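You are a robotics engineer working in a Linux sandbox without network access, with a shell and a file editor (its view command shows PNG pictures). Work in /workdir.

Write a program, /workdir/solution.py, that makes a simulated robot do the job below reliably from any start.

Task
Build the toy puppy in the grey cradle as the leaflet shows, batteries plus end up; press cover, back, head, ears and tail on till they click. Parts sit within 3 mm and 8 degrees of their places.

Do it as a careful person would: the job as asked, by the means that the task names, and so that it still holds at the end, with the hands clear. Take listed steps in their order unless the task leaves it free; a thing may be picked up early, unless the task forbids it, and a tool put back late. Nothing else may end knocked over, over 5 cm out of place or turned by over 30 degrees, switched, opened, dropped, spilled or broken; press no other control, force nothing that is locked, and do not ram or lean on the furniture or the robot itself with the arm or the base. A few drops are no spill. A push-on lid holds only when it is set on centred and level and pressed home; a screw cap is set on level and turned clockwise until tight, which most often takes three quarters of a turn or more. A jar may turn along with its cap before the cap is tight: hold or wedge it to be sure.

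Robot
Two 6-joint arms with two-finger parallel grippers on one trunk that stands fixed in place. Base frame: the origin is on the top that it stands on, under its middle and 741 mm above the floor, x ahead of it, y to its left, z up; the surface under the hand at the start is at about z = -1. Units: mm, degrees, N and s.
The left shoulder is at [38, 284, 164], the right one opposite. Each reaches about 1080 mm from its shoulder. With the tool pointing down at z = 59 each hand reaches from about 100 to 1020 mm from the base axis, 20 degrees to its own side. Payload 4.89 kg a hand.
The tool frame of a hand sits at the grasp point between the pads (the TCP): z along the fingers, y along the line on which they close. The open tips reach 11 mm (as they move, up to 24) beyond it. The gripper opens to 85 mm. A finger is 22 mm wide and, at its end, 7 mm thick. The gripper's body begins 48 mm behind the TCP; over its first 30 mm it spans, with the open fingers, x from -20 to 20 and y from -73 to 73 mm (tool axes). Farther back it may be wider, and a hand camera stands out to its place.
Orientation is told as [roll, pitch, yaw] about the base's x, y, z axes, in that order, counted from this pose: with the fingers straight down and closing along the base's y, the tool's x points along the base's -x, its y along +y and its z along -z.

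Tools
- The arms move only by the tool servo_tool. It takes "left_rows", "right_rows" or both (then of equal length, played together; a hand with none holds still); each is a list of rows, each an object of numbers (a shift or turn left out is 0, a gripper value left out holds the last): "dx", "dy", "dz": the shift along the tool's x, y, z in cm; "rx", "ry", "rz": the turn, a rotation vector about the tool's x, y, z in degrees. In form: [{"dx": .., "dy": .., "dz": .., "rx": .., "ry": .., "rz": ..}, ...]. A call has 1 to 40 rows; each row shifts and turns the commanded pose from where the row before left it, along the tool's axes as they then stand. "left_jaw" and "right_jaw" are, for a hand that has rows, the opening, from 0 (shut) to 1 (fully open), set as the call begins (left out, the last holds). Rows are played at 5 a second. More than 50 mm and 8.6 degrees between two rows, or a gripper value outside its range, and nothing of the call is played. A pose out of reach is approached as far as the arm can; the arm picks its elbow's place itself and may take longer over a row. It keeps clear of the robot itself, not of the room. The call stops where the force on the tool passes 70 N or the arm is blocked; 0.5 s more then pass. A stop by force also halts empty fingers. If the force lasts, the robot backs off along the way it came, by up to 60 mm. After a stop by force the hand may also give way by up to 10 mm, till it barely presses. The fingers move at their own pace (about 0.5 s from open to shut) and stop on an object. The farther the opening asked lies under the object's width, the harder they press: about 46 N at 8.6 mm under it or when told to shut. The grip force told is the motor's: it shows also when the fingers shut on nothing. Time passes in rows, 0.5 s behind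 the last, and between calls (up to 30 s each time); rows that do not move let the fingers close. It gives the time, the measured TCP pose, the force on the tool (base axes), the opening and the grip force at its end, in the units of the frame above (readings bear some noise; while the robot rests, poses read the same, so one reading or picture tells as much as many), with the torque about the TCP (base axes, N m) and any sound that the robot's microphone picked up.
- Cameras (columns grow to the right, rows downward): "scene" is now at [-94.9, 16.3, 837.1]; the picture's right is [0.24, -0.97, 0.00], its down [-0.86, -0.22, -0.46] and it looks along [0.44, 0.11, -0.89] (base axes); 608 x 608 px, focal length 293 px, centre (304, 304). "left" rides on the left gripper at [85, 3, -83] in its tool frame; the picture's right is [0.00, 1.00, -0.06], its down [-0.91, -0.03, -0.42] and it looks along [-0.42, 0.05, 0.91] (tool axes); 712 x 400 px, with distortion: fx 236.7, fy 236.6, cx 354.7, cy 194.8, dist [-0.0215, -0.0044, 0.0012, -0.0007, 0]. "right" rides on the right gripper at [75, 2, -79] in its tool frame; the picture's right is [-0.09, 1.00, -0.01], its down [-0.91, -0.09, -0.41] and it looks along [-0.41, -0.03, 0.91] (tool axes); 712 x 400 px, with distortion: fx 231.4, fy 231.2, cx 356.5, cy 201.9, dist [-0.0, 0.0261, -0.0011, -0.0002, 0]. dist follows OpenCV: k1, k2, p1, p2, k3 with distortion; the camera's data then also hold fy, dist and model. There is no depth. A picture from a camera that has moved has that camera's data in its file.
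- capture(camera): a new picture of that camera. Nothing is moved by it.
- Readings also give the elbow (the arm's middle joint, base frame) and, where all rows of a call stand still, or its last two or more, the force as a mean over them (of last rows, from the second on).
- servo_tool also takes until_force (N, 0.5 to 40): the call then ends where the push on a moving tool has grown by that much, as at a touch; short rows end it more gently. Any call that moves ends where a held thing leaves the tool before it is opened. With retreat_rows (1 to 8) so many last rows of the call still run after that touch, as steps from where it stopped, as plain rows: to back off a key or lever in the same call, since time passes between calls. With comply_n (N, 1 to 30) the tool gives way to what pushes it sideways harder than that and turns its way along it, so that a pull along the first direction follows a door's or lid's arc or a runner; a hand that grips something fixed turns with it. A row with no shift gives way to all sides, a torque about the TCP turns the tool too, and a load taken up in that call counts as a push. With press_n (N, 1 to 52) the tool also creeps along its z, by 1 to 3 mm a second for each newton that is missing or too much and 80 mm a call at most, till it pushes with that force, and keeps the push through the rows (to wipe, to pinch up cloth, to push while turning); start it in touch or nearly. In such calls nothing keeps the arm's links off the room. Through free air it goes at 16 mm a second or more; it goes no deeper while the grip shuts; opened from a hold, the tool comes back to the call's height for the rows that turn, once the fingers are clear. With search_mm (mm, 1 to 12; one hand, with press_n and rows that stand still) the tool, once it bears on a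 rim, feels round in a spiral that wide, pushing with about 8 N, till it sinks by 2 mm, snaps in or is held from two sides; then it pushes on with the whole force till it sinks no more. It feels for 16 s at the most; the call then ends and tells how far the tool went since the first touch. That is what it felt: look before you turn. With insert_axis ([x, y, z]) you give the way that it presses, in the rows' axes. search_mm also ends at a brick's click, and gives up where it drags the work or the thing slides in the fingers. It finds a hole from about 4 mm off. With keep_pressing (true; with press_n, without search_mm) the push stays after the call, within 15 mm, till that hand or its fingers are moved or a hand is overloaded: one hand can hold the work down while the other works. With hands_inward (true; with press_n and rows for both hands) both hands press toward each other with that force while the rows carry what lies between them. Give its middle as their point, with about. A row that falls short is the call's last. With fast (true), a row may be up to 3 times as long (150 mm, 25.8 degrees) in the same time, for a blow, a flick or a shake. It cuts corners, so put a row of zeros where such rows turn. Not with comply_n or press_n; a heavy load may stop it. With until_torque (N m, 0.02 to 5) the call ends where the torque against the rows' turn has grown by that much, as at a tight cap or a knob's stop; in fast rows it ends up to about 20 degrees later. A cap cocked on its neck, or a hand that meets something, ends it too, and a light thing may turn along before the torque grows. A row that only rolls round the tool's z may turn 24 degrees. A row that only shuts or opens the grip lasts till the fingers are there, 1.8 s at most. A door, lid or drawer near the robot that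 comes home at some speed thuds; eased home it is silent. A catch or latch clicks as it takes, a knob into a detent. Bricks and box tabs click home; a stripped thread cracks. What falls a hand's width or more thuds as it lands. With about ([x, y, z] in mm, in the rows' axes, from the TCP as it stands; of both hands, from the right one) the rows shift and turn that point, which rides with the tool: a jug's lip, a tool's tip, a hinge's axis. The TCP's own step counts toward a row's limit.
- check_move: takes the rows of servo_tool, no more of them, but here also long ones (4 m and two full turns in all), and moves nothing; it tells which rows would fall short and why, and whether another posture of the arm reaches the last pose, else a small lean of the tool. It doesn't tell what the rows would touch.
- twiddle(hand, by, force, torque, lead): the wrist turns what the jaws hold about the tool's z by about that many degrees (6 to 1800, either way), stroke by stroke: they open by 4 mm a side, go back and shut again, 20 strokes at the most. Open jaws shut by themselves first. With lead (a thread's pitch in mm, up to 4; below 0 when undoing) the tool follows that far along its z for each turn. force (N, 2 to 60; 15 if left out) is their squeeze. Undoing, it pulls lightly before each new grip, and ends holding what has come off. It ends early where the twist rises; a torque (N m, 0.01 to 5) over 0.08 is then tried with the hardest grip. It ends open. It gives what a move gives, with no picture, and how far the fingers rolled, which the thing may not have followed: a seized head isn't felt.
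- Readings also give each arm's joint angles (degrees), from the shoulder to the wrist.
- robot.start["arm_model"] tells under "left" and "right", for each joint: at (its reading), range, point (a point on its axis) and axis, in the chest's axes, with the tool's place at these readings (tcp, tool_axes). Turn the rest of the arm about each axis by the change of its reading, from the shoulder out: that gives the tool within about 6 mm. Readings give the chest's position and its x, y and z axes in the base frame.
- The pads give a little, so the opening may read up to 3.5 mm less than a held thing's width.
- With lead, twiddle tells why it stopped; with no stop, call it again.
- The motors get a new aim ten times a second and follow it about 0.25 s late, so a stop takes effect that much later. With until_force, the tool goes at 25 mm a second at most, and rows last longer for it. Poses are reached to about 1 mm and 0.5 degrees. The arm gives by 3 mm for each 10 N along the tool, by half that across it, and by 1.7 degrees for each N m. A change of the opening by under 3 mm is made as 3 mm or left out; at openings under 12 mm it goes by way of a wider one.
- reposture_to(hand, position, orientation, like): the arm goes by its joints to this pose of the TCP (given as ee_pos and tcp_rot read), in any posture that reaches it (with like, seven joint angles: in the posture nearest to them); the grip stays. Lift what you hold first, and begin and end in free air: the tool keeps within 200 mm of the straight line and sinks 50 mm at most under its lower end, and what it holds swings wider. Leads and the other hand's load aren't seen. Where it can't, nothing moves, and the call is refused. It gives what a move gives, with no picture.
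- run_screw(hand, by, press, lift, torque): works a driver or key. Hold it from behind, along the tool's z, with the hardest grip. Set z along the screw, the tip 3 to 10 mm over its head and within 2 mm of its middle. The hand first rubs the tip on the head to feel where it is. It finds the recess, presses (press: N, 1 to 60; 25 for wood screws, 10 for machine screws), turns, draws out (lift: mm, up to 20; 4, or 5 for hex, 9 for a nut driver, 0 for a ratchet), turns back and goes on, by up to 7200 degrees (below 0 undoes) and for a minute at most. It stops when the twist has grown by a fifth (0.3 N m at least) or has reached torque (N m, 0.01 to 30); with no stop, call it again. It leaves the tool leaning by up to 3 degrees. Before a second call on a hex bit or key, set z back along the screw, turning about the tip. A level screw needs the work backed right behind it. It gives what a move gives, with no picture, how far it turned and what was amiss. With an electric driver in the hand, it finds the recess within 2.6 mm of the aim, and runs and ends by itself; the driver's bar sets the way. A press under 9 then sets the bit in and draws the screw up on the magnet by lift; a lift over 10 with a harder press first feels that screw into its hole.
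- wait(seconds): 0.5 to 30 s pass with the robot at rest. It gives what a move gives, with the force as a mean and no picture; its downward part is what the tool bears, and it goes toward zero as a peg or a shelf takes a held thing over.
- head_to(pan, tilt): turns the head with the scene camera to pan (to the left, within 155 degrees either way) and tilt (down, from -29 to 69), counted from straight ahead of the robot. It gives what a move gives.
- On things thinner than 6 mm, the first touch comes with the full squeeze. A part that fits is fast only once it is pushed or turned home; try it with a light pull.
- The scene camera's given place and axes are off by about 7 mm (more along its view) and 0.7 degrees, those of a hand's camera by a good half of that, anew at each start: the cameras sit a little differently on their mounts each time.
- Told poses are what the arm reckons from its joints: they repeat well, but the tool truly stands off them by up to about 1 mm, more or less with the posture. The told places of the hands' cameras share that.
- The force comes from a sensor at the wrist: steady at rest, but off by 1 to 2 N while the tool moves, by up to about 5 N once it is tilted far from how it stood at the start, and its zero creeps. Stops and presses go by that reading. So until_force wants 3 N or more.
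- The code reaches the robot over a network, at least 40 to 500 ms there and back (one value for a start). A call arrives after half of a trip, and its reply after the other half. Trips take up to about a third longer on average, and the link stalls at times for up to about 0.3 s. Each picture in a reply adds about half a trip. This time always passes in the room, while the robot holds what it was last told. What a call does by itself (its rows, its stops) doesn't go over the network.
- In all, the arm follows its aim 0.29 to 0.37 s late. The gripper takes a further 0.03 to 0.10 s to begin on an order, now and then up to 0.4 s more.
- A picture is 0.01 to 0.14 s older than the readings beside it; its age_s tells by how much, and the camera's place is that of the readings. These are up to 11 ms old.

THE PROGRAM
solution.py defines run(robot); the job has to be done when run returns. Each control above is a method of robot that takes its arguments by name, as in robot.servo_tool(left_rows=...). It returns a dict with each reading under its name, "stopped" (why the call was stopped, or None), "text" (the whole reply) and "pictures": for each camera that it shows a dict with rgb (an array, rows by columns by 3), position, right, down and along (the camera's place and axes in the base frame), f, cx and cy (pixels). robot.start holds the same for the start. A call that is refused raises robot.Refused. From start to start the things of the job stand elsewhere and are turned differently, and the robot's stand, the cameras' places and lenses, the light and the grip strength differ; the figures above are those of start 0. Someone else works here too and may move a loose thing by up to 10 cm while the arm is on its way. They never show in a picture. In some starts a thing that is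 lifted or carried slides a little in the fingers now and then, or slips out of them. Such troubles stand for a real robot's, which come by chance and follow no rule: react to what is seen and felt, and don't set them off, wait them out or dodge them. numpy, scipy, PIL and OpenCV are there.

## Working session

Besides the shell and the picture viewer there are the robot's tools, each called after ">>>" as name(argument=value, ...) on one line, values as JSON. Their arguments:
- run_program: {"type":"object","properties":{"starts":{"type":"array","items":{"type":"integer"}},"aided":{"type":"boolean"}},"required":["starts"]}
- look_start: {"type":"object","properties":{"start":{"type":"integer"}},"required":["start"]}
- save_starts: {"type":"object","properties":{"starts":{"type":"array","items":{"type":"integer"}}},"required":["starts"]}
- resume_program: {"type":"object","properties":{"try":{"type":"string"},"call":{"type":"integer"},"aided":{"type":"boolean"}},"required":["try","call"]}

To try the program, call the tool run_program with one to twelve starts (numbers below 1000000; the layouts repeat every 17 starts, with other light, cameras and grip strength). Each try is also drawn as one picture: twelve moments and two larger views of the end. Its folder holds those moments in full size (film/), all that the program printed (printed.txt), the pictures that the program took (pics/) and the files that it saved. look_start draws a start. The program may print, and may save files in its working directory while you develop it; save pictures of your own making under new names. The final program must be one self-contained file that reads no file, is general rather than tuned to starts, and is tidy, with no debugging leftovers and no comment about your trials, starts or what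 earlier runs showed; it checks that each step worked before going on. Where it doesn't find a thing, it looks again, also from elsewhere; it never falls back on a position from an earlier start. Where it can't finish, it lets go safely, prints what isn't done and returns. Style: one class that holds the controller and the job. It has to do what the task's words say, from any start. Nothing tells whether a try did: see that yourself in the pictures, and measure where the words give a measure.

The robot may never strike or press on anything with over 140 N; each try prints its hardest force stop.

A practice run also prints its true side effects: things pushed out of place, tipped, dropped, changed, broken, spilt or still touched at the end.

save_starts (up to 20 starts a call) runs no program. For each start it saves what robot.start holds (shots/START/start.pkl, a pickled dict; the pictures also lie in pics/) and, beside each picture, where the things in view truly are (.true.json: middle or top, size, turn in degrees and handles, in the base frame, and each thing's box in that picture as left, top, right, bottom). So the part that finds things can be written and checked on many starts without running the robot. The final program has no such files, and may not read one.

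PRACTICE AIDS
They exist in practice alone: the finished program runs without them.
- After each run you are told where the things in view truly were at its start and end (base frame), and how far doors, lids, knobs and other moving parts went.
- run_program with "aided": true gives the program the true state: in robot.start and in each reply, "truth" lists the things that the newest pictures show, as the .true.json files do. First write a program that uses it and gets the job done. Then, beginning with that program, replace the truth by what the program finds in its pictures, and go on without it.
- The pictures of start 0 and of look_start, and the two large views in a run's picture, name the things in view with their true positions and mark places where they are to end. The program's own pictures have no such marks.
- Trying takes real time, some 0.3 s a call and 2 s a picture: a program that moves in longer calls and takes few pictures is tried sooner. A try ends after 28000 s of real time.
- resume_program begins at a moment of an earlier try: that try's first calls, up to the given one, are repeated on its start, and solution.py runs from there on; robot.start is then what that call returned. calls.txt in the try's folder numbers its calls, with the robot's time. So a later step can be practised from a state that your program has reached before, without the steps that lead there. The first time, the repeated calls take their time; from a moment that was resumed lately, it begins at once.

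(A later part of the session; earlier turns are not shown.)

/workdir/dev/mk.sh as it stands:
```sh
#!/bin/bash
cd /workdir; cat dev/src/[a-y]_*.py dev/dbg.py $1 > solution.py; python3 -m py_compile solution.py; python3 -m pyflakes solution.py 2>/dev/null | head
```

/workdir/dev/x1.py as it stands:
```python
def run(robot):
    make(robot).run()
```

View /tmp/a.jpg

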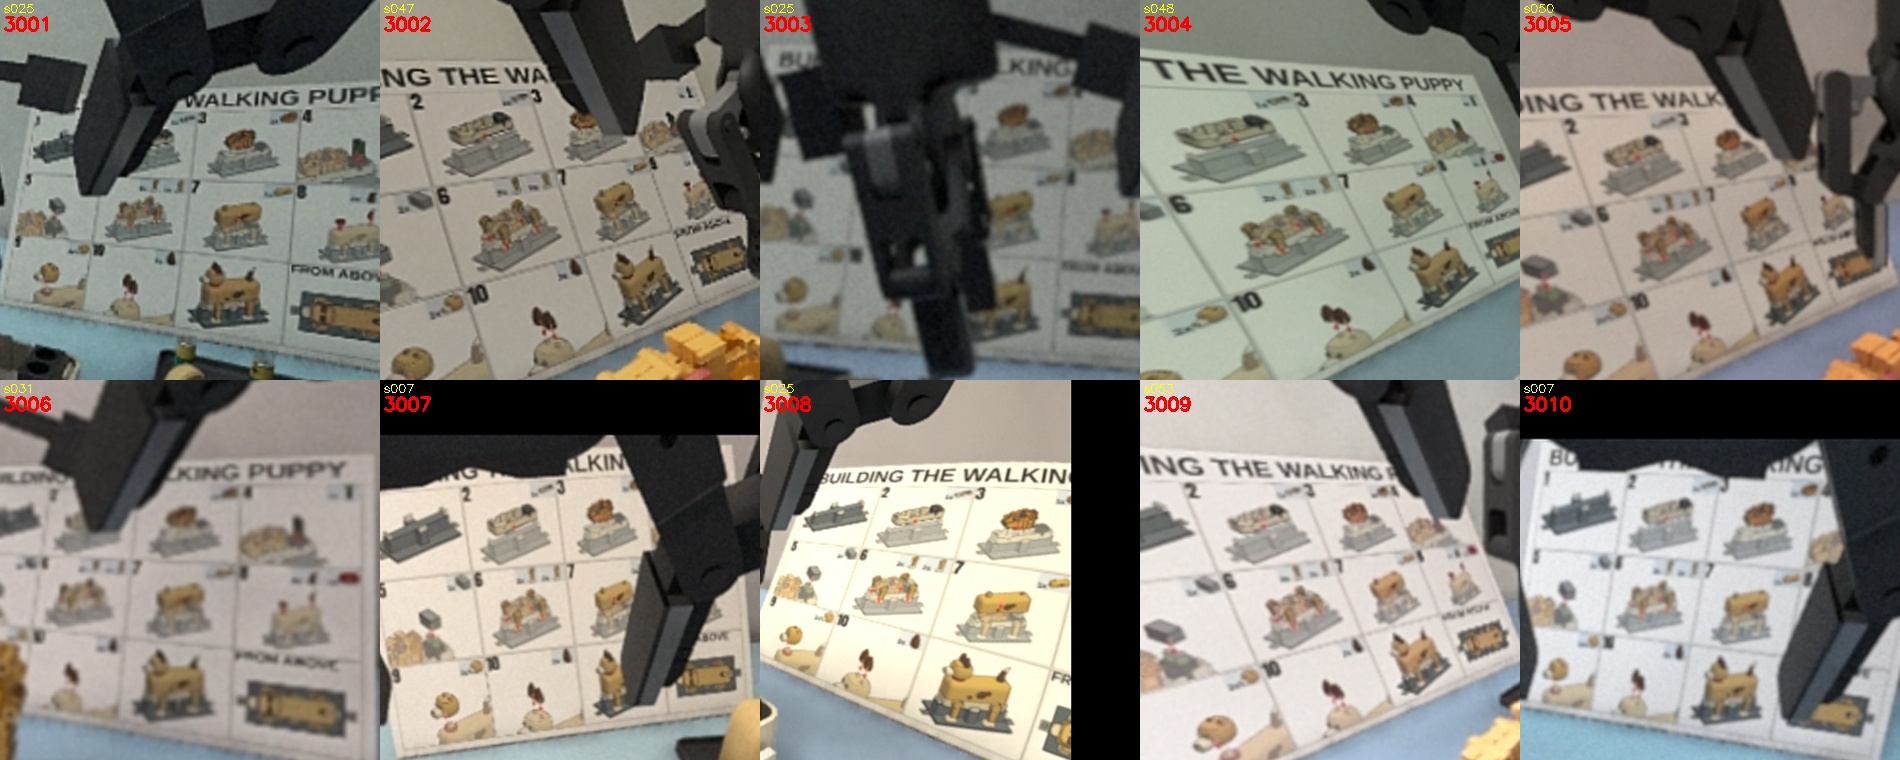

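>>> run_program(starts=[3011,3012,3013,3014,3015,3016,3017,3018,3019,3020,3021,3022])

```text
start 3011: the program ran to its end; ended at 1075 s after 480 calls; force stops 0; side effects: none; picture: runs/045_start3011/film.png
truly, at the start (base frame, mm): belly shell middle [217.0, 340.0, 15.0], turned 90.0 degrees; tested gearbox middle [311.0, 245.0, 34.0], turned 3.0 degrees; green battery middle [444.0, -174.0, 19.0], turned 83.0 degrees; green battery middle [447.0, -212.0, 19.0], turned 99.0 degrees; left leg middle [234.0, -211.0, 33.0], turned 142.0 degrees; left leg middle [271.0, -279.0, 33.0], turned -2.0 degrees; right leg middle [319.0, -197.0, 33.0], turned -179.0 degrees; right leg middle [322.0, -281.0, 33.0], turned -168.0 degrees; red collar middle [429.0, -348.0, 0.0], turned -133.0 degrees; battery cover middle [440.0, -279.0, 5.0], turned -67.0 degrees; back shell middle [384.0, 331.0, 36.0], turned 79.0 degrees; puppy head middle [303.0, 408.0, 20.0], turned 115.0 degrees; brown ear middle [250.0, -349.0, 9.0], turned 20.0 degrees; brown ear middle [286.0, -347.0, 9.0], turned -91.0 degrees; puppy tail middle [380.0, -364.0, 18.0], turned -22.0 degrees; puppy leaflet middle [632.0, 5.0, 132.0], turned -79.0 degrees
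truly, at the end (base frame, mm): belly shell middle [322.0, 23.0, 58.0], turned -86.0 degrees; left leg middle [284.0, 75.0, 36.0], turned -85.0 degrees; left leg middle [292.0, -27.0, 36.0], turned -86.0 degrees; right leg middle [360.0, -22.0, 36.0], turned -86.0 degrees; red collar middle [319.0, 77.0, 133.0], turned -141.0 degrees; back shell middle [322.0, 23.0, 109.0], turned -86.0 degrees; puppy head middle [318.0, 88.0, 164.0], turned -86.0 degrees; brown ear middle [331.0, 75.0, 197.0], turned 93.0 degrees; brown ear middle [306.0, 73.0, 198.0], turned -87.0 degrees; puppy tail middle [326.0, -39.0, 152.0], turned -85.0 degrees; body tray middle [310.0, 324.0, -3.0], turned -91.0 degrees
gearbox: it is no longer where it was; trying again
The puppy is built.

start 3012: the program ran to its end; ended at 1024 s after 463 calls; force stops 0; side effects: none; picture: runs/045_start3012/film.png
truly, at the start (base frame, mm): belly shell middle [278.0, 450.0, 23.0], turned 82.0 degrees; tested gearbox middle [337.0, 361.0, 42.0], turned -19.0 degrees; green battery middle [387.0, -126.0, 28.0], turned -164.0 degrees; green battery middle [374.0, -167.0, 28.0], turned 42.0 degrees; left leg middle [302.0, -225.0, 41.0], turned -179.0 degrees; left leg middle [243.0, -231.0, 41.0], turned 42.0 degrees; right leg middle [298.0, -152.0, 41.0], turned 151.0 degrees; right leg middle [206.0, -171.0, 41.0], turned 49.0 degrees; red collar middle [407.0, -295.0, 8.0], turned 78.0 degrees; battery cover middle [394.0, -235.0, 13.0], turned 131.0 degrees; back shell middle [427.0, 384.0, 44.0], turned -103.0 degrees; puppy head middle [357.0, 466.0, 29.0], turned -66.0 degrees; brown ear middle [203.0, -305.0, 18.0], turned 72.0 degrees; brown ear middle [249.0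, -282.0, 18.0], turned 135.0 degrees; puppy tail middle [319.0, -310.0, 26.0], turned 73.0 degrees; puppy leaflet middle [625.0, 32.0, 136.0], turned -100.0 degrees
truly, at the end (base frame, mm): belly shell middle [334.0, 110.0, 67.0], turned -92.0 degrees; left leg middle [301.0, 166.0, 45.0], turned -91.0 degrees; left leg middle [299.0, 63.0, 45.0], turned -92.0 degrees; right leg middle [367.0, 61.0, 45.0], turned -92.0 degrees; right leg middle [370.0, 164.0, 45.0], turned -92.0 degrees; red collar middle [336.0, 165.0, 143.0], turned -37.0 degrees; back shell middle [334.0, 110.0, 118.0], turned -92.0 degrees; puppy head middle [336.0, 176.0, 173.0], turned -91.0 degrees; brown ear middle [348.0, 161.0, 207.0], turned 88.0 degrees; brown ear middle [323.0, 162.0, 207.0], turned -91.0 degrees; puppy tail middle [332.0, 48.0, 161.0], turned -91.0 degrees; body tray middle [344.0, 413.0, 5.0], turned -109.0 degrees
collar: it is no longer where it was; trying again
The puppy is built.

start 3013: the program ran to its end; ended at 1185 s after 482 calls; force stops 0; side effects: none; picture: runs/045_start3013/film.png
truly, at the start (base frame, mm): belly shell middle [274.0, -425.0, 20.0], turned 89.0 degrees; tested gearbox middle [346.0, -484.0, 39.0], turned 3.0 degrees; green battery middle [295.0, 347.0, 25.0], turned 55.0 degrees; green battery middle [319.0, 300.0, 25.0], turned -136.0 degrees; left leg middle [163.0, 284.0, 38.0], turned -171.0 degrees; left leg middle [189.0, 196.0, 38.0], turned 113.0 degrees; right leg middle [216.0, 293.0, 38.0], turned 92.0 degrees; right leg middle [246.0, 240.0, 38.0], turned 146.0 degrees; red collar middle [380.0, 163.0, 5.0], turned -148.0 degrees; battery cover middle [349.0, 220.0, 10.0], turned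 69.0 degrees; back shell middle [429.0, -412.0, 42.0], turned -95.0 degrees; puppy head middle [357.0, -350.0, 26.0], turned -105.0 degrees; brown ear middle [203.0, 107.0, 15.0], turned -22.0 degrees; brown ear middle [268.0, 140.0, 15.0], turned -125.0 degrees; puppy tail middle [309.0, 190.0, 23.0], turned -117.0 degrees; puppy leaflet middle [625.0, 39.0, 119.0], turned -91.0 degrees
truly, at the end (base frame, mm): belly shell middle [310.0, -84.0, 64.0], turned -84.0 degrees; left leg middle [281.0, -135.0, 42.0], turned -85.0 degrees; left leg middle [271.0, -33.0, 42.0], turned -84.0 degrees; right leg middle [349.0, -128.0, 42.0], turned -85.0 degrees; right leg middle [338.0, -26.0, 42.0], turned -84.0 degrees; back shell middle [310.0, -84.0, 114.0], turned -84.0 degrees; puppy head middle [303.0, -19.0, 169.0], turned -84.0 degrees; brown ear middle [318.0, -32.0, 203.0], turned 99.0 degrees; brown ear middle [292.0, -35.0, 203.0], turned -83.0 degrees; puppy tail middle [316.0, -146.0, 157.0], turned -84.0 degrees; body tray middle [348.0, -426.0, 3.0], turned -89.0 degrees
belly: the gearbox beside it has been moved; trying again
right leg: it has slid too far in the fingers; trying again
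The puppy is built.

start 3014: the program ran to its end; ended at 1149 s after 456 calls; force stops 0; side effects: none; picture: runs/045_start3014/film.png
truly, at the start (base frame, mm): belly shell middle [229.0, 354.0, 20.0], turned 81.0 degrees; tested gearbox middle [303.0, 288.0, 39.0], turned 165.0 degrees; green battery middle [433.0, -120.0, 24.0], turned 35.0 degrees; green battery middle [437.0, -163.0, 24.0], turned 139.0 degrees; left leg middle [371.0, -181.0, 38.0], turned -134.0 degrees; left leg middle [282.0, -219.0, 38.0], turned 147.0 degrees; right leg middle [368.0, -121.0, 38.0], turned 9.0 degrees; right leg middle [297.0, -122.0, 38.0], turned -121.0 degrees; red collar middle [443.0, -301.0, 4.0], turned -118.0 degrees; battery cover middle [451.0, -215.0, 9.0], turned -11.0 degrees; back shell middle [384.0, 325.0, 42.0], turned -93.0 degrees; puppy head middle [315.0, 399.0, 25.0], turned 87.0 degrees; brown ear middle [288.0, -279.0, 14.0], turned -21.0 degrees; brown ear middle [353.0, -267.0, 14.0], turned -56.0 degrees; puppy tail middle [394.0, -263.0, 23.0], turned -83.0 degrees; puppy leaflet middle [620.0, 35.0, 118.0], turned -87.0 degrees
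truly, at the end (base frame, mm): belly shell middle [273.0, 58.0, 66.0], turned -84.0 degrees; left leg middle [243.0, 4.0, 43.0], turned -84.0 degrees; left leg middle [231.0, 111.0, 43.0], turned -83.0 degrees; right leg middle [314.0, 12.0, 43.0], turned -83.0 degrees; right leg middle [302.0, 118.0, 43.0], turned -85.0 degrees; red collar middle [266.0, 114.0, 145.0], turned 171.0 degrees; back shell middle [273.0, 58.0, 119.0], turned -84.0 degrees; puppy head middle [265.0, 126.0, 177.0], turned -84.0 degrees; brown ear middle [281.0, 113.0, 212.0], turned -82.0 degrees; brown ear middle [254.0, 110.0, 213.0], turned 97.0 degrees; puppy tail middle [280.0, -8.0, 164.0], turned -83.0 degrees; body tray middle [307.0, 343.0, 1.0], turned -92.0 degrees
head: it is no longer where it was; trying again
The puppy is built.

start 3015: the program ran to its end; ended at 1095 s after 458 calls; force stops 1, the hardest at 70 N; side effects: none; picture: runs/045_start3015/film.png
truly, at the start (base frame, mm): belly shell middle [233.0, -436.0, 23.0], turned 108.0 degrees; tested gearbox middle [320.0, -467.0, 42.0], turned 10.0 degrees; green battery middle [304.0, 257.0, 28.0], turned -75.0 degrees; green battery middle [329.0, 212.0, 28.0], turned 153.0 degrees; left leg middle [149.0, 210.0, 41.0], turned 98.0 degrees; left leg middle [242.0, 171.0, 41.0], turned -25.0 degrees; right leg middle [219.0, 249.0, 41.0], turned -155.0 degrees; right leg middle [186.0, 113.0, 41.0], turned -59.0 degrees; red collar middle [391.0, 113.0, 7.0], turned -160.0 degrees; battery cover middle [367.0, 175.0, 12.0], turned 47.0 degrees; back shell middle [388.0, -412.0, 45.0], turned 95.0 degrees; puppy head middle [286.0, -335.0, 29.0], turned 161.0 degrees; puppy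 tail middle [300.0, 93.0, 26.0], turned 55.0 degrees; puppy leaflet middle [634.0, -121.0, 123.0], turned -90.0 degrees
truly, at the end (base frame, mm): belly shell middle [309.0, -135.0, 68.0], turned -93.0 degrees; left leg middle [277.0, -77.0, 46.0], turned -93.0 degrees; left leg middle [272.0, -182.0, 46.0], turned -92.0 degrees; right leg middle [347.0, -80.0, 46.0], turned -94.0 degrees; right leg middle [342.0, -185.0, 46.0], turned -92.0 degrees; red collar middle [311.0, -79.0, 146.0], turned -172.0 degrees; back shell middle [309.0, -135.0, 121.0], turned -92.0 degrees; puppy head middle [312.0, -67.0, 178.0], turned -92.0 degrees; brown ear middle [325.0, -83.0, 212.0], turned -92.0 degrees; brown ear middle [299.0, -81.0, 212.0], turned 87.0 degrees; puppy tail middle [306.0, -199.0, 165.0], turned -96.0 degrees; body tray middle [303.0, -422.0, 5.0], turned -83.0 degrees; toy bed middle [300.0, 778.0, 19.0], turned -94.0 degrees
The puppy is built.

start 3016: the program ran to its end; ended at 1175 s after 486 calls; force stops 0; side effects: none; picture: runs/045_start3016/film.png
truly, at the start (base frame, mm): belly shell middle [115.0, -205.0, 20.0], turned 97.0 degrees; tested gearbox middle [218.0, -258.0, 40.0], turned 11.0 degrees; green battery middle [423.0, 536.0, 25.0], turned -116.0 degrees; green battery middle [433.0, 454.0, 25.0], turned 12.0 degrees; left leg middle [262.0, 515.0, 39.0], turned -28.0 degrees; left leg middle [235.0, 463.0, 39.0], turned 74.0 degrees; right leg middle [335.0, 520.0, 39.0], turned -51.0 degrees; right leg middle [342.0, 434.0, 39.0], turned 9.0 degrees; red collar middle [424.0, 335.0, 3.0], turned -149.0 degrees; battery cover middle [415.0, 410.0, 9.0], turned -136.0 degrees; back shell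 middle [322.0, -191.0, 43.0], turned 88.0 degrees; puppy head middle [210.0, -121.0, 26.0], turned -82.0 degrees; brown ear middle [255.0, 361.0, 14.0], turned -172.0 degrees; brown ear middle [300.0, 375.0, 14.0], turned -176.0 degrees; puppy tail middle [345.0, 366.0, 23.0], turned 164.0 degrees; toy bed middle [259.0, 1038.0, 15.0], turned -92.0 degrees
truly, at the end (base frame, mm): belly shell middle [292.0, 126.0, 67.0], turned -92.0 degrees; left leg middle [254.0, 75.0, 44.0], turned -92.0 degrees; left leg middle [256.0, 186.0, 44.0], turned -90.0 degrees; right leg middle [330.0, 184.0, 44.0], turned -91.0 degrees; right leg middle [327.0, 74.0, 44.0], turned -91.0 degrees; red collar middle [293.0, 185.0, 149.0], turned -22.0 degrees; back shell middle [292.0, 126.0, 122.0], turned -92.0 degrees; puppy head middle [294.0, 196.0, 182.0], turned -92.0 degrees; brown ear middle [308.0, 181.0, 218.0], turned -90.0 degrees; brown ear middle [280.0, 182.0, 218.0], turned -92.0 degrees; puppy tail middle [290.0, 59.0, 168.0], turned -91.0 degrees; limb tray middle [343.0, 433.0, 0.0], turned -93.0 degrees
left leg: it has slid too far in the fingers; trying again
The puppy is built.

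start 3017: the program ran to its end; ended at 1257 s after 526 calls; force stops 0; side effects: none; picture: runs/045_start3017/film.png
truly, at the start (base frame, mm): belly shell middle [249.0, -395.0, 21.0], turned 88.0 degrees; tested gearbox middle [337.0, -462.0, 41.0], turned -33.0 degrees; green battery middle [436.0, 298.0, 26.0], turned -48.0 degrees; green battery middle [397.0, 226.0, 26.0], turned -57.0 degrees; left leg middle [313.0, 254.0, 39.0], turned -9.0 degrees; left leg middle [351.0, 297.0, 39.0], turned 35.0 degrees; right leg middle [273.0, 286.0, 39.0], turned -112.0 degrees; right leg middle [305.0, 359.0, 39.0], turned -180.0 degrees; red collar middle [357.0, 106.0, 5.0], turned 68.0 degrees; battery cover middle [412.0, 181.0, 10.0], turned -102.0 degrees; back shell middle [421.0, -414.0, 43.0], turned 83.0 degrees; puppy head middle [331.0, -329.0, 27.0], turned 124.0 degrees; brown ear middle [201.0, 254.0, 15.0], turned -144.0 degrees; brown ear middle [263.0, 192.0, 15.0], turned 178.0 degrees; puppy tail middle [303.0, 159.0, 24.0], turned -75.0 degrees; puppy leaflet middle [614.0, -204.0, 124.0], turned -83.0 degrees
truly, at the end (base frame, mm): belly shell middle [325.0, -83.0, 66.0], turned -88.0 degrees; left leg middle [291.0, -134.0, 44.0], turned -89.0 degrees; left leg middle [288.0, -28.0, 44.0], turned -89.0 degrees; right leg middle [363.0, -132.0, 44.0], turned -89.0 degrees; right leg middle [360.0, -26.0, 44.0], turned -89.0 degrees; red collar middle [324.0, -28.0, 144.0], turned 139.0 degrees; back shell middle [325.0, -83.0, 119.0], turned -88.0 degrees; puppy head middle [323.0, -16.0, 176.0], turned -88.0 degrees; brown ear middle [337.0, -30.0, 211.0], turned 92.0 degrees; brown ear middle [310.0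, -31.0, 211.0], turned 92.0 degrees; puppy tail middle [328.0, -148.0, 165.0], turned -87.0 degrees; body tray middle [337.0, -407.0, 3.0], turned -95.0 degrees
Not done: tail not clicked

start 3018: the program ran to its end; ended at 1201 s after 493 calls; force stops 0; side effects: none; picture: runs/045_start3018/film.png
truly, at the start (base frame, mm): belly shell middle [262.0, 311.0, 21.0], turned 102.0 degrees; tested gearbox middle [361.0, 249.0, 38.0], turned -128.0 degrees; green battery middle [425.0, -113.0, 25.0], turned 135.0 degrees; green battery middle [419.0, -164.0, 25.0], turned -140.0 degrees; left leg middle [345.0, -115.0, 37.0], turned 142.0 degrees; left leg middle [325.0, -218.0, 37.0], turned 69.0 degrees; right leg middle [247.0, -152.0, 37.0], turned -139.0 degrees; right leg middle [228.0, -219.0, 37.0], turned 131.0 degrees; red collar middle [423.0, -307.0, 6.0], turned -89.0 degrees; battery cover middle [445.0, -234.0, 11.0], turned -144.0 degrees; back shell middle [411.0, 352.0, 41.0], turned 107.0 degrees; puppy head middle [316.0, 420.0, 26.0], turned 172.0 degrees; brown ear middle [214.0, -284.0, 16.0], turned -165.0 degrees; brown ear middle [312.0, -260.0, 16.0], turned 7.0 degrees; puppy tail middle [364.0, -265.0, 24.0], turned 52.0 degrees; puppy leaflet middle [608.0, -94.0, 121.0], turned -85.0 degrees
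truly, at the end (base frame, mm): belly shell middle [300.0, 26.0, 61.0], turned -88.0 degrees; left leg middle [265.0, 76.0, 41.0], turned -86.0 degrees; left leg middle [270.0, -20.0, 41.0], turned -87.0 degrees; right leg middle [334.0, -17.0, 41.0], turned -86.0 degrees; right leg middle [330.0, 79.0, 41.0], turned -87.0 degrees; red collar middle [298.0, 77.0, 133.0], turned 102.0 degrees; back shell middle [300.0, 26.0, 110.0], turned -88.0 degrees; puppy head middle [298.0, 88.0, 162.0], turned -87.0 degrees; brown ear middle [311.0, 75.0, 193.0], turned -91.0 degrees; brown ear middle [286.0, 74.0, 193.0], turned -84.0 degrees; puppy tail middle [302.0, -33.0, 150.0], turned -88.0 degrees; body tray middle [340.0, 327.0, 4.0], turned -69.0 degrees
left leg: it has slid too far in the fingers; trying again
The puppy is built.

start 3019: the program ran to its end; ended at 1137 s after 465 calls; force stops 0; side effects: none; picture: runs/045_start3019/film.png
truly, at the start (base frame, mm): belly shell middle [149.0, 191.0, 18.0], turned 90.0 degrees; tested gearbox middle [247.0, 161.0, 38.0], turned -144.0 degrees; green battery middle [459.0, -337.0, 23.0], turned -142.0 degrees; green battery middle [423.0, -380.0, 23.0], turned -106.0 degrees; left leg middle [352.0, -384.0, 37.0], turned -102.0 degrees; left leg middle [228.0, -358.0, 37.0], turned 144.0 degrees; right leg middle [378.0, -307.0, 37.0], turned -79.0 degrees; right leg middle [281.0, -292.0, 37.0], turned -86.0 degrees; red collar middle [364.0, -501.0, 1.0], turned 17.0 degrees; battery cover middle [418.0, -438.0, 7.0], turned 99.0 degrees; back shell middle [337.0, 202.0, 41.0], turned 103.0 degrees; puppy head middle [243.0, 294.0, 24.0], turned -154.0 degrees; brown ear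 middle [209.0, -429.0, 12.0], turned 9.0 degrees; brown ear middle [254.0, -458.0, 12.0], turned 6.0 degrees; puppy tail middle [323.0, -460.0, 21.0], turned -69.0 degrees; puppy leaflet middle [632.0, -135.0, 129.0], turned -90.0 degrees
truly, at the end (base frame, mm): belly shell middle [310.0, -81.0, 66.0], turned -88.0 degrees; left leg middle [271.0, -23.0, 42.0], turned -87.0 degrees; left leg middle [275.0, -135.0, 42.0], turned -88.0 degrees; right leg middle [346.0, -21.0, 42.0], turned -88.0 degrees; right leg middle [349.0, -133.0, 42.0], turned -88.0 degrees; red collar middle [308.0, -23.0, 148.0], turned 9.0 degrees; back shell middle [310.0, -81.0, 121.0], turned -88.0 degrees; puppy head middle [309.0, -10.0, 181.0], turned -89.0 degrees; brown ear middle [323.0, -25.0, 218.0], turned -89.0 degrees; brown ear middle [295.0, -26.0, 218.0], turned -88.0 degrees; puppy tail middle [312.0, -149.0, 168.0], turned -87.0 degrees; limb tray middle [328.0, -397.0, -2.0], turned -114.0 degrees
The puppy is built.

start 3020: the program ran to its end; ended at 1160 s after 439 calls; force stops 0; side effects: none; picture: runs/045_start3020/film.png
truly, at the start (base frame, mm): belly shell middle [233.0, 258.0, 18.0], turned 96.0 degrees; tested gearbox middle [305.0, 187.0, 36.0], turned -166.0 degrees; green battery middle [431.0, -182.0, 23.0], turned 83.0 degrees; green battery middle [403.0, -236.0, 23.0], turned -136.0 degrees; left leg middle [334.0, -271.0, 35.0], turned -162.0 degrees; left leg middle [338.0, -223.0, 35.0], turned 107.0 degrees; right leg middle [261.0, -220.0, 35.0], turned -69.0 degrees; right leg middle [249.0, -305.0, 35.0], turned -96.0 degrees; red collar middle [412.0, -384.0, 4.0], turned -175.0 degrees; battery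 cover middle [399.0, -304.0, 8.0], turned 41.0 degrees; back shell middle [388.0, 237.0, 39.0], turned 75.0 degrees; puppy head middle [315.0, 299.0, 23.0], turned -123.0 degrees; brown ear middle [231.0, -375.0, 13.0], turned -44.0 degrees; brown ear middle [321.0, -337.0, 13.0], turned -37.0 degrees; puppy tail middle [364.0, -369.0, 21.0], turned -100.0 degrees; puppy leaflet middle [616.0, 85.0, 134.0], turned -83.0 degrees
truly, at the end (base frame, mm): belly shell middle [311.0, -6.0, 59.0], turned -83.0 degrees; left leg middle [272.0, 42.0, 39.0], turned -84.0 degrees; left leg middle [284.0, -56.0, 39.0], turned -83.0 degrees; right leg middle [349.0, -48.0, 39.0], turned -83.0 degrees; right leg middle [337.0, 49.0, 39.0], turned -83.0 degrees; red collar middle [304.0, 46.0, 132.0], turned -79.0 degrees; back shell middle [311.0, -6.0, 108.0], turned -83.0 degrees; puppy head middle [304.0, 56.0, 161.0], turned -84.0 degrees; brown ear middle [318.0, 44.0, 193.0], turned 96.0 degrees; brown ear middle [293.0, 41.0, 193.0], turned -81.0 degrees; puppy tail middle [318.0, -66.0, 149.0], turned -84.0 degrees
The puppy is built.

start 3021: the program ran to its end; ended at 1101 s after 462 calls; force stops 0; side effects: none; picture: runs/045_start3021/film.png
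truly, at the start (base frame, mm): belly shell middle [265.0, 405.0, 20.0], turned -133.0 degrees; tested gearbox middle [313.0, 321.0, 37.0], turned -26.0 degrees; green battery middle [385.0, -169.0, 24.0], turned 89.0 degrees; green battery middle [384.0, -221.0, 24.0], turned -38.0 degrees; left leg middle [284.0, -174.0, 36.0], turned -26.0 degrees; left leg middle [174.0, -242.0, 37.0], turned 124.0 degrees; right leg middle [205.0, -167.0, 36.0], turned -78.0 degrees; right leg middle [252.0, -247.0, 36.0], turned 6.0 degrees; red collar middle [338.0, -357.0, 5.0], turned 138.0 degrees; battery cover middle [370.0, -292.0, 10.0], turned -32.0 degrees; back shell middle [403.0, 325.0, 40.0], turned 63.0 degrees; puppy head middle [369.0, 420.0, 25.0], turned -118.0 degrees; brown ear middle [169.0, -313.0, 15.0], turned 66.0 degrees; brown ear middle [209.0, -320.0, 15.0], turned 41.0 degrees; puppy tail middle [278.0, -317.0, 23.0], turned 32.0 degrees; body tray middle [331.0, 361.0, 3.0], turned -124.0 degrees
truly, at the end (base frame, mm): belly shell middle [306.0, 65.0, 60.0], turned -94.0 degrees; left leg middle [278.0, 119.0, 40.0], turned -94.0 degrees; left leg middle [271.0, 22.0, 40.0], turned -94.0 degrees; right leg middle [335.0, 18.0, 40.0], turned -93.0 degrees; right leg middle [342.0, 114.0, 40.0], turned -94.0 degrees; back shell middle [306.0, 65.0, 108.0], turned -94.0 degrees; puppy head middle [311.0, 126.0, 161.0], turned -94.0 degrees; brown ear middle [322.0, 112.0, 192.0], turned 88.0 degrees; brown ear middle [298.0, 114.0, 193.0], turned 84.0 degrees; puppy tail middle [302.0, 6.0, 149.0], turned -94.0 degrees; body tray middle [331.0, 361.0, 3.0], turned -124.0 degrees
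The puppy is built.

start 3022: the program ran to its end; ended at 1258 s after 528 calls; force stops 0; side effects: none; picture: runs/045_start3022/film.png
truly, at the start (base frame, mm): belly shell middle [224.0, 330.0, 21.0], turned 89.0 degrees; tested gearbox middle [298.0, 278.0, 40.0], turned -10.0 degrees; green battery middle [369.0, -148.0, 25.0], turned 179.0 degrees; green battery middle [368.0, -192.0, 25.0], turned -143.0 degrees; left leg middle [282.0, -171.0, 39.0], turned 87.0 degrees; left leg middle [194.0, -281.0, 39.0], turned 46.0 degrees; right leg middle [185.0, -192.0, 39.0], turned 98.0 degrees; right leg middle [286.0, -263.0, 39.0], turned 37.0 degrees; red collar middle [384.0, -366.0, 5.0], turned 156.0 degrees; battery cover middle [371.0, -252.0, 10.0], turned -168.0 degrees; back shell middle [409.0, 315.0, 43.0], turned 87.0 degrees; puppy head middle [326.0, 380.0, 26.0], turned -15.0 degrees; brown ear middle [203.0, -330.0, 15.0], turned -107.0 degrees; brown ear middle [246.0, -338.0, 15.0], turned 34.0 degrees; puppy tail middle [316.0, -353.0, 24.0], turned 134.0 degrees; puppy leaflet middle [642.0, -73.0, 118.0], turned -98.0 degrees
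truly, at the end (base frame, mm): belly shell middle [335.0, 17.0, 66.0], turned -90.0 degrees; left leg middle [299.0, 74.0, 43.0], turned -90.0 degrees; left leg middle [299.0, -33.0, 43.0], turned -90.0 degrees; right leg middle [370.0, -33.0, 43.0], turned -90.0 degrees; right leg middle [370.0, 74.0, 43.0], turned -91.0 degrees; red collar middle [334.0, 73.0, 144.0], turned -173.0 degrees; back shell middle [335.0, 17.0, 119.0], turned -90.0 degrees; puppy head middle [335.0, 85.0, 176.0], turned -90.0 degrees; brown ear middle [348.0, 70.0, 211.0], turned -92.0 degrees; brown ear middle [321.0, 70.0, 211.0], turned 91.0 degrees; puppy tail middle [334.0, -48.0, 164.0], turned -90.0 degrees; body tray middle [309.0, 325.0, 2.0], turned -93.0 degrees
battery: it has slid too far in the fingers; trying again
left leg: it has slid too far in the fingers; trying again
collar: it is no longer where it was; trying again
The puppy is built.
```

```bash
cd /workdir; head -5 runs/045_start3017/calls.txt | cut -c1-250; grep -n "press_n" runs/045_start3017/calls.txt | tail -75 | cut -c1-200; echo; grep -i "stop\|70" runs/045_start3015/calls.txt | head -5 | cut -c1-250
```

```text
1 1.0 s servo_tool
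2 4.2 s servo_tool
3 5.9 s servo_tool
4 8.4 s servo_tool
5 8.6 s capture

66 170.0 s capture
70 185.1 s capture
110 270.1 s servo_tool
170 401.6 s servo_tool
270 684.1 s servo_tool
```

```bash
cd /workdir && for s in 3017 3015; do echo $s; awk '{printf "%s%s:%.1f ", ($4=="capture"?"C":($4=="wait"?"W":"")), $1, $2-p; p=$2} END{print ""}' runs/045_start$s/calls.txt | fold -w 230 | tail -13; done; cat runs/045_start3017/pics/006_left.json | head -c 600; cat dev/res.sh
```

```text
3017
179:6.9 C180:0.2 181:6.7 C182:0.3 183:9.7 C184:0.2 185:3.0 186:3.6 187:2.4 188:2.5 189:1.2 190:2.7 191:1.3 C192:0.2 C193:0.4 194:10.1 195:4.5 C196:0.2 197:2.0 198:2.7 C199:0.2 200:2.0 201:1.5 202:1.3 C203:0.2 204:6.0 C205:0.2 206:
6.5 C207:0.2 208:6.7 C209:0.2 210:3.2 211:3.6 212:2.5 213:2.5 214:1.6 215:2.7 216:1.3 C217:0.2 C218:0.4 219:6.3 220:8.8 C221:0.2 222:1.9 223:2.7 C224:0.2 225:2.0 226:1.5 227:1.3 C228:0.2 229:9.5 C230:0.2 231:7.1 C232:0.2 233:6.5 C
234:0.2 235:3.5 236:3.6 237:2.4 238:2.5 239:1.3 240:2.6 241:1.3 C242:0.2 C243:0.4 244:5.8 245:9.0 246:2.0 C247:0.3 248:1.9 249:2.7 C250:0.2 251:2.0 252:1.5 253:1.2 C254:0.2 255:10.7 256:4.0 C257:0.3 258:6.6 C259:0.2 260:18.5 261:3
.4 262:2.5 263:2.4 264:1.3 265:2.7 266:1.2 C267:0.3 C268:0.3 269:7.0 270:4.3 C271:0.2 272:1.5 273:3.5 C274:0.2 275:2.0 276:1.5 277:1.3 C278:0.2 279:8.3 C280:0.2 281:5.2 C282:0.2 283:10.1 C284:0.3 285:3.0 286:2.7 287:2.5 288:2.4 28
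9:2.5 290:2.5 291:2.4 292:2.5 293:1.3 294:2.2 295:1.3 C296:0.2 C297:0.4 298:5.4 299:8.9 C300:0.3 301:1.2 302:3.5 C303:0.2 304:2.0 305:1.5 306:1.2 C307:0.3 308:5.2 C309:0.2 310:2.3 C311:0.2 312:6.6 C313:0.2 314:2.6 315:2.9 316:2.5 
317:2.4 318:2.5 319:2.5 320:2.4 321:2.5 322:2.4 323:1.3 324:2.3 325:1.4 C326:0.3 C327:0.3 328:6.2 329:8.6 330:3.0 331:2.5 332:2.4 333:2.5 334:2.5 335:2.4 336:2.5 337:2.5 338:2.4 339:1.5 340:1.7 341:10.4 C342:0.2 343:1.9 344:2.0 C3
45:0.3 346:2.0 347:1.4 348:1.5 C349:0.2 350:6.6 C351:0.3 352:2.2 C353:0.2 354:6.7 C355:0.2 356:2.7 357:4.5 358:2.5 359:2.5 360:1.2 361:1.9 362:1.2 C363:0.3 C364:0.3 365:5.9 366:7.1 C367:0.2 368:1.3 369:3.5 C370:0.2 371:2.0 372:1.5
 373:1.5 C374:0.2 375:7.5 C376:0.3 377:2.9 C378:0.2 379:6.5 C380:0.3 381:2.7 382:2.5 383:2.5 384:2.4 385:2.5 386:2.5 387:2.4 388:1.3 389:2.3 390:1.2 C391:0.3 C392:0.3 393:5.8 394:5.7 C395:0.2 396:1.9 397:2.6 C398:0.3 399:2.4 400:1
.4 401:1.3 C402:0.2 403:6.0 C404:0.2 405:2.0 C406:0.2 407:7.6 C408:0.2 409:2.8 410:2.3 411:1.1 412:1.9 413:1.0 414:1.9 415:1.1 416:2.0 417:1.1 418:2.3 419:1.1 420:1.9 421:1.1 422:1.9 423:1.0 424:2.1 425:1.1 426:2.0 427:1.1 428:2.0
 429:1.1 430:2.2 431:1.1 432:2.2 433:1.0 434:2.1 435:1.0 436:2.2 437:1.0 438:2.0 439:1.1 440:2.2 441:1.1 442:1.8 443:2.5 444:2.4 445:2.5 446:2.5 447:2.4 448:2.5 449:2.4 450:1.7 451:1.1 C452:0.2 453:1.9 C454:0.2 455:3.2 C456:0.2 45
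7:2.8 458:2.3 459:1.1 460:1.9 461:1.1 462:2.0 463:1.0 464:2.0 465:1.1 466:1.9 467:1.1 468:1.9 469:1.0 470:2.2 471:1.1 472:2.2 473:1.1 474:2.0 475:1.1 476:2.1 477:1.1 478:2.2 479:1.1 480:2.2 481:1.0 482:2.2 483:1.1 484:2.2 485:1.0 
486:2.8 487:2.5 488:2.4 489:2.5 490:2.5 491:2.4 492:1.5 493:1.9 494:1.4 C495:0.3 C496:0.3 497:7.0 498:6.6 C499:0.2 500:1.2 501:2.9 C502:0.2 503:2.0 504:1.5 505:1.5 C506:0.2 507:7.2 C508:0.2 509:3.0 C510:0.2 511:7.6 C512:0.3 513:2.
8 514:2.8 515:2.4 516:2.5 517:2.5 518:2.4 519:2.5 520:1.3 521:1.8 522:1.5 C523:0.2 C524:0.4 525:7.2 526:4.9 
3015
1 124:1.7 125:1.3 126:1.1 C127:0.1 128:8.4 C129:0.1 130:2.4 C131:0.1 132:18.9 C133:0.1 134:2.4 135:1.9 136:0.9 137:1.9 138:0.9 139:1.8 140:0.9 141:1.8 142:0.9 143:1.8 144:0.9 145:5.7 146:2.3 147:2.3 148:1.1 149:2.1 150:1.2 C151:0.
1 C152:0.2 153:6.0 154:8.8 155:1.1 C156:0.0 157:1.1 158:2.3 C159:0.1 160:1.7 161:1.3 162:1.3 C163:0.0 164:5.1 C165:0.1 166:2.2 C167:0.0 168:6.7 C169:0.0 170:2.4 171:3.4 172:2.3 173:2.3 174:2.3 175:2.3 176:2.3 177:1.1 178:1.6 179:1
.1 C180:0.1 C181:0.1 182:7.1 183:4.1 C184:0.1 185:1.1 186:2.5 C187:0.0 188:1.8 189:1.3 190:1.3 C191:0.1 192:7.8 C193:0.0 194:6.9 C195:0.0 196:24.5 C197:0.1 198:3.0 199:3.4 200:2.3 201:2.4 202:1.1 203:2.5 204:1.1 C205:0.1 C206:0.1 
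207:5.9 208:5.1 C209:0.1 210:1.7 211:2.4 C212:0.1 213:1.8 214:1.3 215:1.0 C216:0.1 217:4.8 C218:0.1 219:6.4 C220:0.1 221:6.5 C222:0.1 223:3.1 224:3.4 225:2.3 226:2.3 227:1.1 228:2.6 229:1.2 C230:0.1 C231:0.1 232:6.1 233:8.8 234:1.
3 C235:0.1 236:1.6 237:2.5 C238:0.0 239:1.8 240:1.3 241:1.3 C242:0.0 243:9.9 244:2.9 C245:0.0 246:6.8 C247:0.1 248:32.1 249:3.2 250:2.3 251:2.3 252:1.1 253:2.5 254:1.1 C255:0.0 C256:0.2 257:5.9 C258:0.1 259:1.0 260:2.5 C261:0.1 26
2:1.7 263:1.3 264:1.1 C265:0.1 266:7.2 C267:0.1 268:6.6 C269:0.1 270:18.1 271:3.4 272:2.3 273:2.3 274:1.1 275:2.5 276:1.1 C277:0.1 C278:0.1 279:6.9 280:3.7 C281:0.1 282:1.2 283:3.3 C284:0.1 285:1.7 286:1.3 287:1.1 C288:0.1 289:7.4
 C290:0.1 291:5.0 C292:0.1 293:9.3 C294:0.1 295:2.6 296:2.6 297:2.3 298:2.3 299:2.3 300:2.3 301:2.3 302:1.0 303:2.2 304:1.0 C305:0.1 C306:0.1 307:4.9 308:3.7 C309:0.1 310:1.6 311:3.3 C312:0.0 313:1.8 314:1.3 315:1.1 C316:0.0 317:8
.9 C318:0.1 319:1.7 C320:0.1 321:6.3 C322:0.1 323:2.6 324:2.5 325:2.3 326:2.3 327:2.3 328:2.3 329:2.3 330:2.3 331:1.1 332:2.1 333:1.3 C334:0.0 C335:0.2 336:7.6 337:6.6 C338:0.1 339:1.5 340:1.9 C341:0.1 342:1.9 343:1.3 344:1.3 C345
:0.1 346:6.4 C347:0.0 348:8.1 349:4.5 C350:0.1 351:2.1 C352:0.1 353:6.8 C354:0.1 355:2.6 356:4.2 357:2.3 358:2.3 359:1.1 360:1.7 361:1.1 C362:0.1 C363:0.1 364:6.0 365:6.4 C366:0.1 367:1.1 368:3.1 C369:0.0 370:1.8 371:1.3 372:1.3 C
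373:0.0 374:6.5 C375:0.1 376:2.3 C377:0.1 378:7.1 C379:0.1 380:2.6 381:2.3 382:2.3 383:2.3 384:2.3 385:2.3 386:2.3 387:2.2 388:1.1 389:1.9 390:1.1 C391:0.1 C392:0.1 393:5.6 394:8.8 395:1.8 C396:0.1 397:1.6 398:2.5 C399:0.1 400:1.7
 401:1.3 402:1.1 C403:0.1 404:6.4 C405:0.1 406:1.8 C407:0.0 408:7.2 C409:0.2 410:2.5 411:2.5 412:2.3 413:2.3 414:2.3 415:2.2 416:2.3 417:1.1 418:1.7 419:1.3 C420:0.1 C421:0.1 422:7.4 423:5.6 C424:0.0 425:1.6 426:2.5 C427:0.1 428:0
.9 429:1.3 430:1.1 C431:0.1 432:6.3 C433:0.1 434:2.6 C435:0.1 436:7.3 C437:0.0 438:2.6 439:2.8 440:2.3 441:2.2 442:2.3 443:2.3 444:1.1 445:1.7 446:1.3 C447:0.1 C448:0.1 449:7.0 450:6.1 451:2.9 452:2.3 453:2.3 454:2.2 455:2.3 456:1
.3 457:1.5 458:6.2 
{"position": [243.2, 253.0, 432.4], "right": [0.0367, 0.9994, 0.0032], "down": [0.9702, -0.0364, 0.2397], "along": [0.2396, -0.0057, -0.9709], "f": 200.4, "cx": 372.1, "cy": 204.0, "fy": 200.9, "dist": [-0.0638, 0.0184, -0.0004, -0.0007, 0], "model": "radial", "age_s": 0.119}#!/bin/bash
# res.sh run call steps
cat > /workdir/dev/x4.py <<P
class X(Dbg):
    n=0
    def steps_left(s): q=Dbg.steps_left(s); return q[:max(0,len(q)-X.n)]
def run(robot):
    b=make(robot,'/workdir/runs/$1/state_$2.pk',X); X.n=len(b.steps_left())-$3; b.run()
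P
bash /workdir/dev/mk.sh dev/x4.py
```

```bash
cd /workdir && bash dev/mk.sh dev/x1.py && python3 - <<'P'
import cv2,numpy as np,glob
d='runs/045_start3017/pics/'
ims=[]
for n in ['311','313','326','327','406','408','454','456']:
    f=glob.glob(d+n+'_*.png')[0]; im=cv2.imread(f)[::-1,::-1].copy(); cv2.putText(im,f[-13:],(5,20),0,.6,(0,0,255),2); ims.append(im)
cv2.imwrite('/tmp/a.jpg',np.vstack([np.hstack(ims[i:i+2]) for i in range(0,8,2)]))
P
```

```text
Traceback (most recent call last):
  File "<stdin>", line 5, in <module>
IndexError: list index out of range
```

View /tmp/a.jpg

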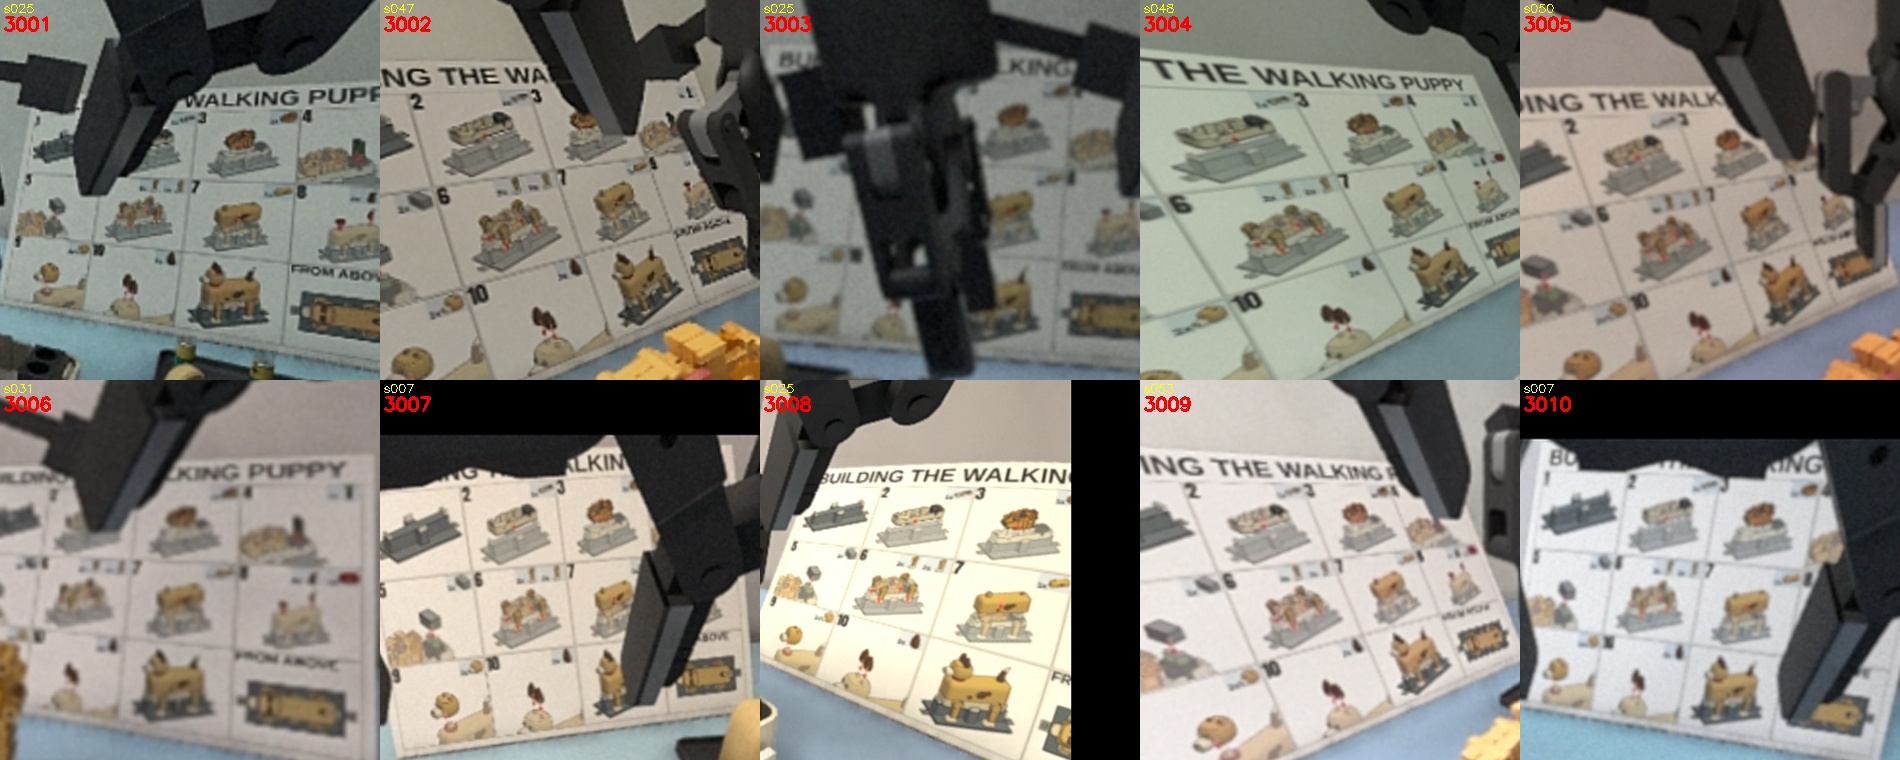

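>>> run_program(starts=[3015,3017], aided=true)

```text
start 3015: the program ran to its end; ended at 1036 s after 454 calls; force stops 0; side effects: none; picture: runs/046_start3015/film.png
truly, at the start (base frame, mm): belly shell middle [233.0, -436.0, 23.0], turned 108.0 degrees; tested gearbox middle [320.0, -467.0, 42.0], turned 10.0 degrees; green battery middle [304.0, 257.0, 28.0], turned -75.0 degrees; green battery middle [329.0, 212.0, 28.0], turned 153.0 degrees; left leg middle [149.0, 210.0, 41.0], turned 98.0 degrees; left leg middle [242.0, 171.0, 41.0], turned -25.0 degrees; right leg middle [219.0, 249.0, 41.0], turned -155.0 degrees; right leg middle [186.0, 113.0, 41.0], turned -59.0 degrees; red collar middle [391.0, 113.0, 7.0], turned -160.0 degrees; battery cover middle [367.0, 175.0, 12.0], turned 47.0 degrees; back shell middle [388.0, -412.0, 45.0], turned 95.0 degrees; puppy head middle [286.0, -335.0, 29.0], turned 161.0 degrees; puppy tail middle [300.0, 93.0, 26.0], turned 55.0 degrees; puppy leaflet middle [634.0, -121.0, 123.0], turned -90.0 degrees
truly, at the end (base frame, mm): belly shell middle [309.0, -135.0, 68.0], turned -94.0 degrees; left leg middle [278.0, -76.0, 46.0], turned -93.0 degrees; left leg middle [270.0, -181.0, 46.0], turned -93.0 degrees; right leg middle [348.0, -80.0, 46.0], turned -94.0 degrees; right leg middle [340.0, -186.0, 46.0], turned -94.0 degrees; red collar middle [313.0, -79.0, 146.0], turned 6.0 degrees; back shell middle [309.0, -135.0, 121.0], turned -94.0 degrees; puppy head middle [314.0, -67.0, 178.0], turned -94.0 degrees; brown ear middle [326.0, -83.0, 212.0], turned -95.0 degrees; brown ear middle [300.0, -81.0, 212.0], turned -94.0 degrees; puppy tail middle [304.0,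 -199.0, 165.0], turned -96.0 degrees; body tray middle [303.0, -422.0, 5.0], turned -83.0 degrees; toy bed middle [300.0, 778.0, 19.0], turned -94.0 degrees
cover: it is no longer where it was; trying again
The puppy is built.

start 3017: the program ran to its end; ended at 1094 s after 446 calls; force stops 0; side effects: none; picture: runs/046_start3017/film.png
truly, at the start (base frame, mm): belly shell middle [249.0, -395.0, 21.0], turned 88.0 degrees; tested gearbox middle [337.0, -462.0, 41.0], turned -33.0 degrees; green battery middle [436.0, 298.0, 26.0], turned -48.0 degrees; green battery middle [397.0, 226.0, 26.0], turned -57.0 degrees; left leg middle [313.0, 254.0, 39.0], turned -9.0 degrees; left leg middle [351.0, 297.0, 39.0], turned 35.0 degrees; right leg middle [273.0, 286.0, 39.0], turned -112.0 degrees; right leg middle [305.0, 359.0, 39.0], turned -180.0 degrees; red collar middle [357.0, 106.0, 5.0], turned 68.0 degrees; battery cover middle [412.0, 181.0, 10.0], turned -102.0 degrees; back shell middle [421.0, -414.0, 43.0], turned 83.0 degrees; puppy head middle [331.0, -329.0, 27.0], turned 124.0 degrees; brown ear middle [201.0, 254.0, 15.0], turned -144.0 degrees; brown ear middle [263.0, 192.0, 15.0], turned 178.0 degrees; puppy tail middle [303.0, 159.0, 24.0], turned -75.0 degrees; puppy leaflet middle [614.0, -204.0, 124.0], turned -83.0 degrees
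truly, at the end (base frame, mm): belly shell middle [325.0, -83.0, 66.0], turned -89.0 degrees; left leg middle [291.0, -133.0, 44.0], turned -89.0 degrees; left leg middle [289.0, -27.0, 44.0], turned -89.0 degrees; right leg middle [362.0, -132.0, 44.0], turned -90.0 degrees; right leg middle [359.0, -26.0, 44.0], turned -89.0 degrees; red collar middle [324.0, -28.0, 144.0], turned 138.0 degrees; back shell middle [325.0, -83.0, 119.0], turned -89.0 degrees; puppy head middle [324.0, -15.0, 176.0], turned -90.0 degrees; brown ear middle [338.0, -30.0, 211.0], turned -93.0 degrees; brown ear middle [311.0, -30.0, 211.0], turned 86.0 degrees; puppy tail middle [326.0, -148.0, 164.0], turned -92.0 degrees; body tray middle [337.0, -407.0, 3.0], turned -95.0 degrees
The puppy is built.
```

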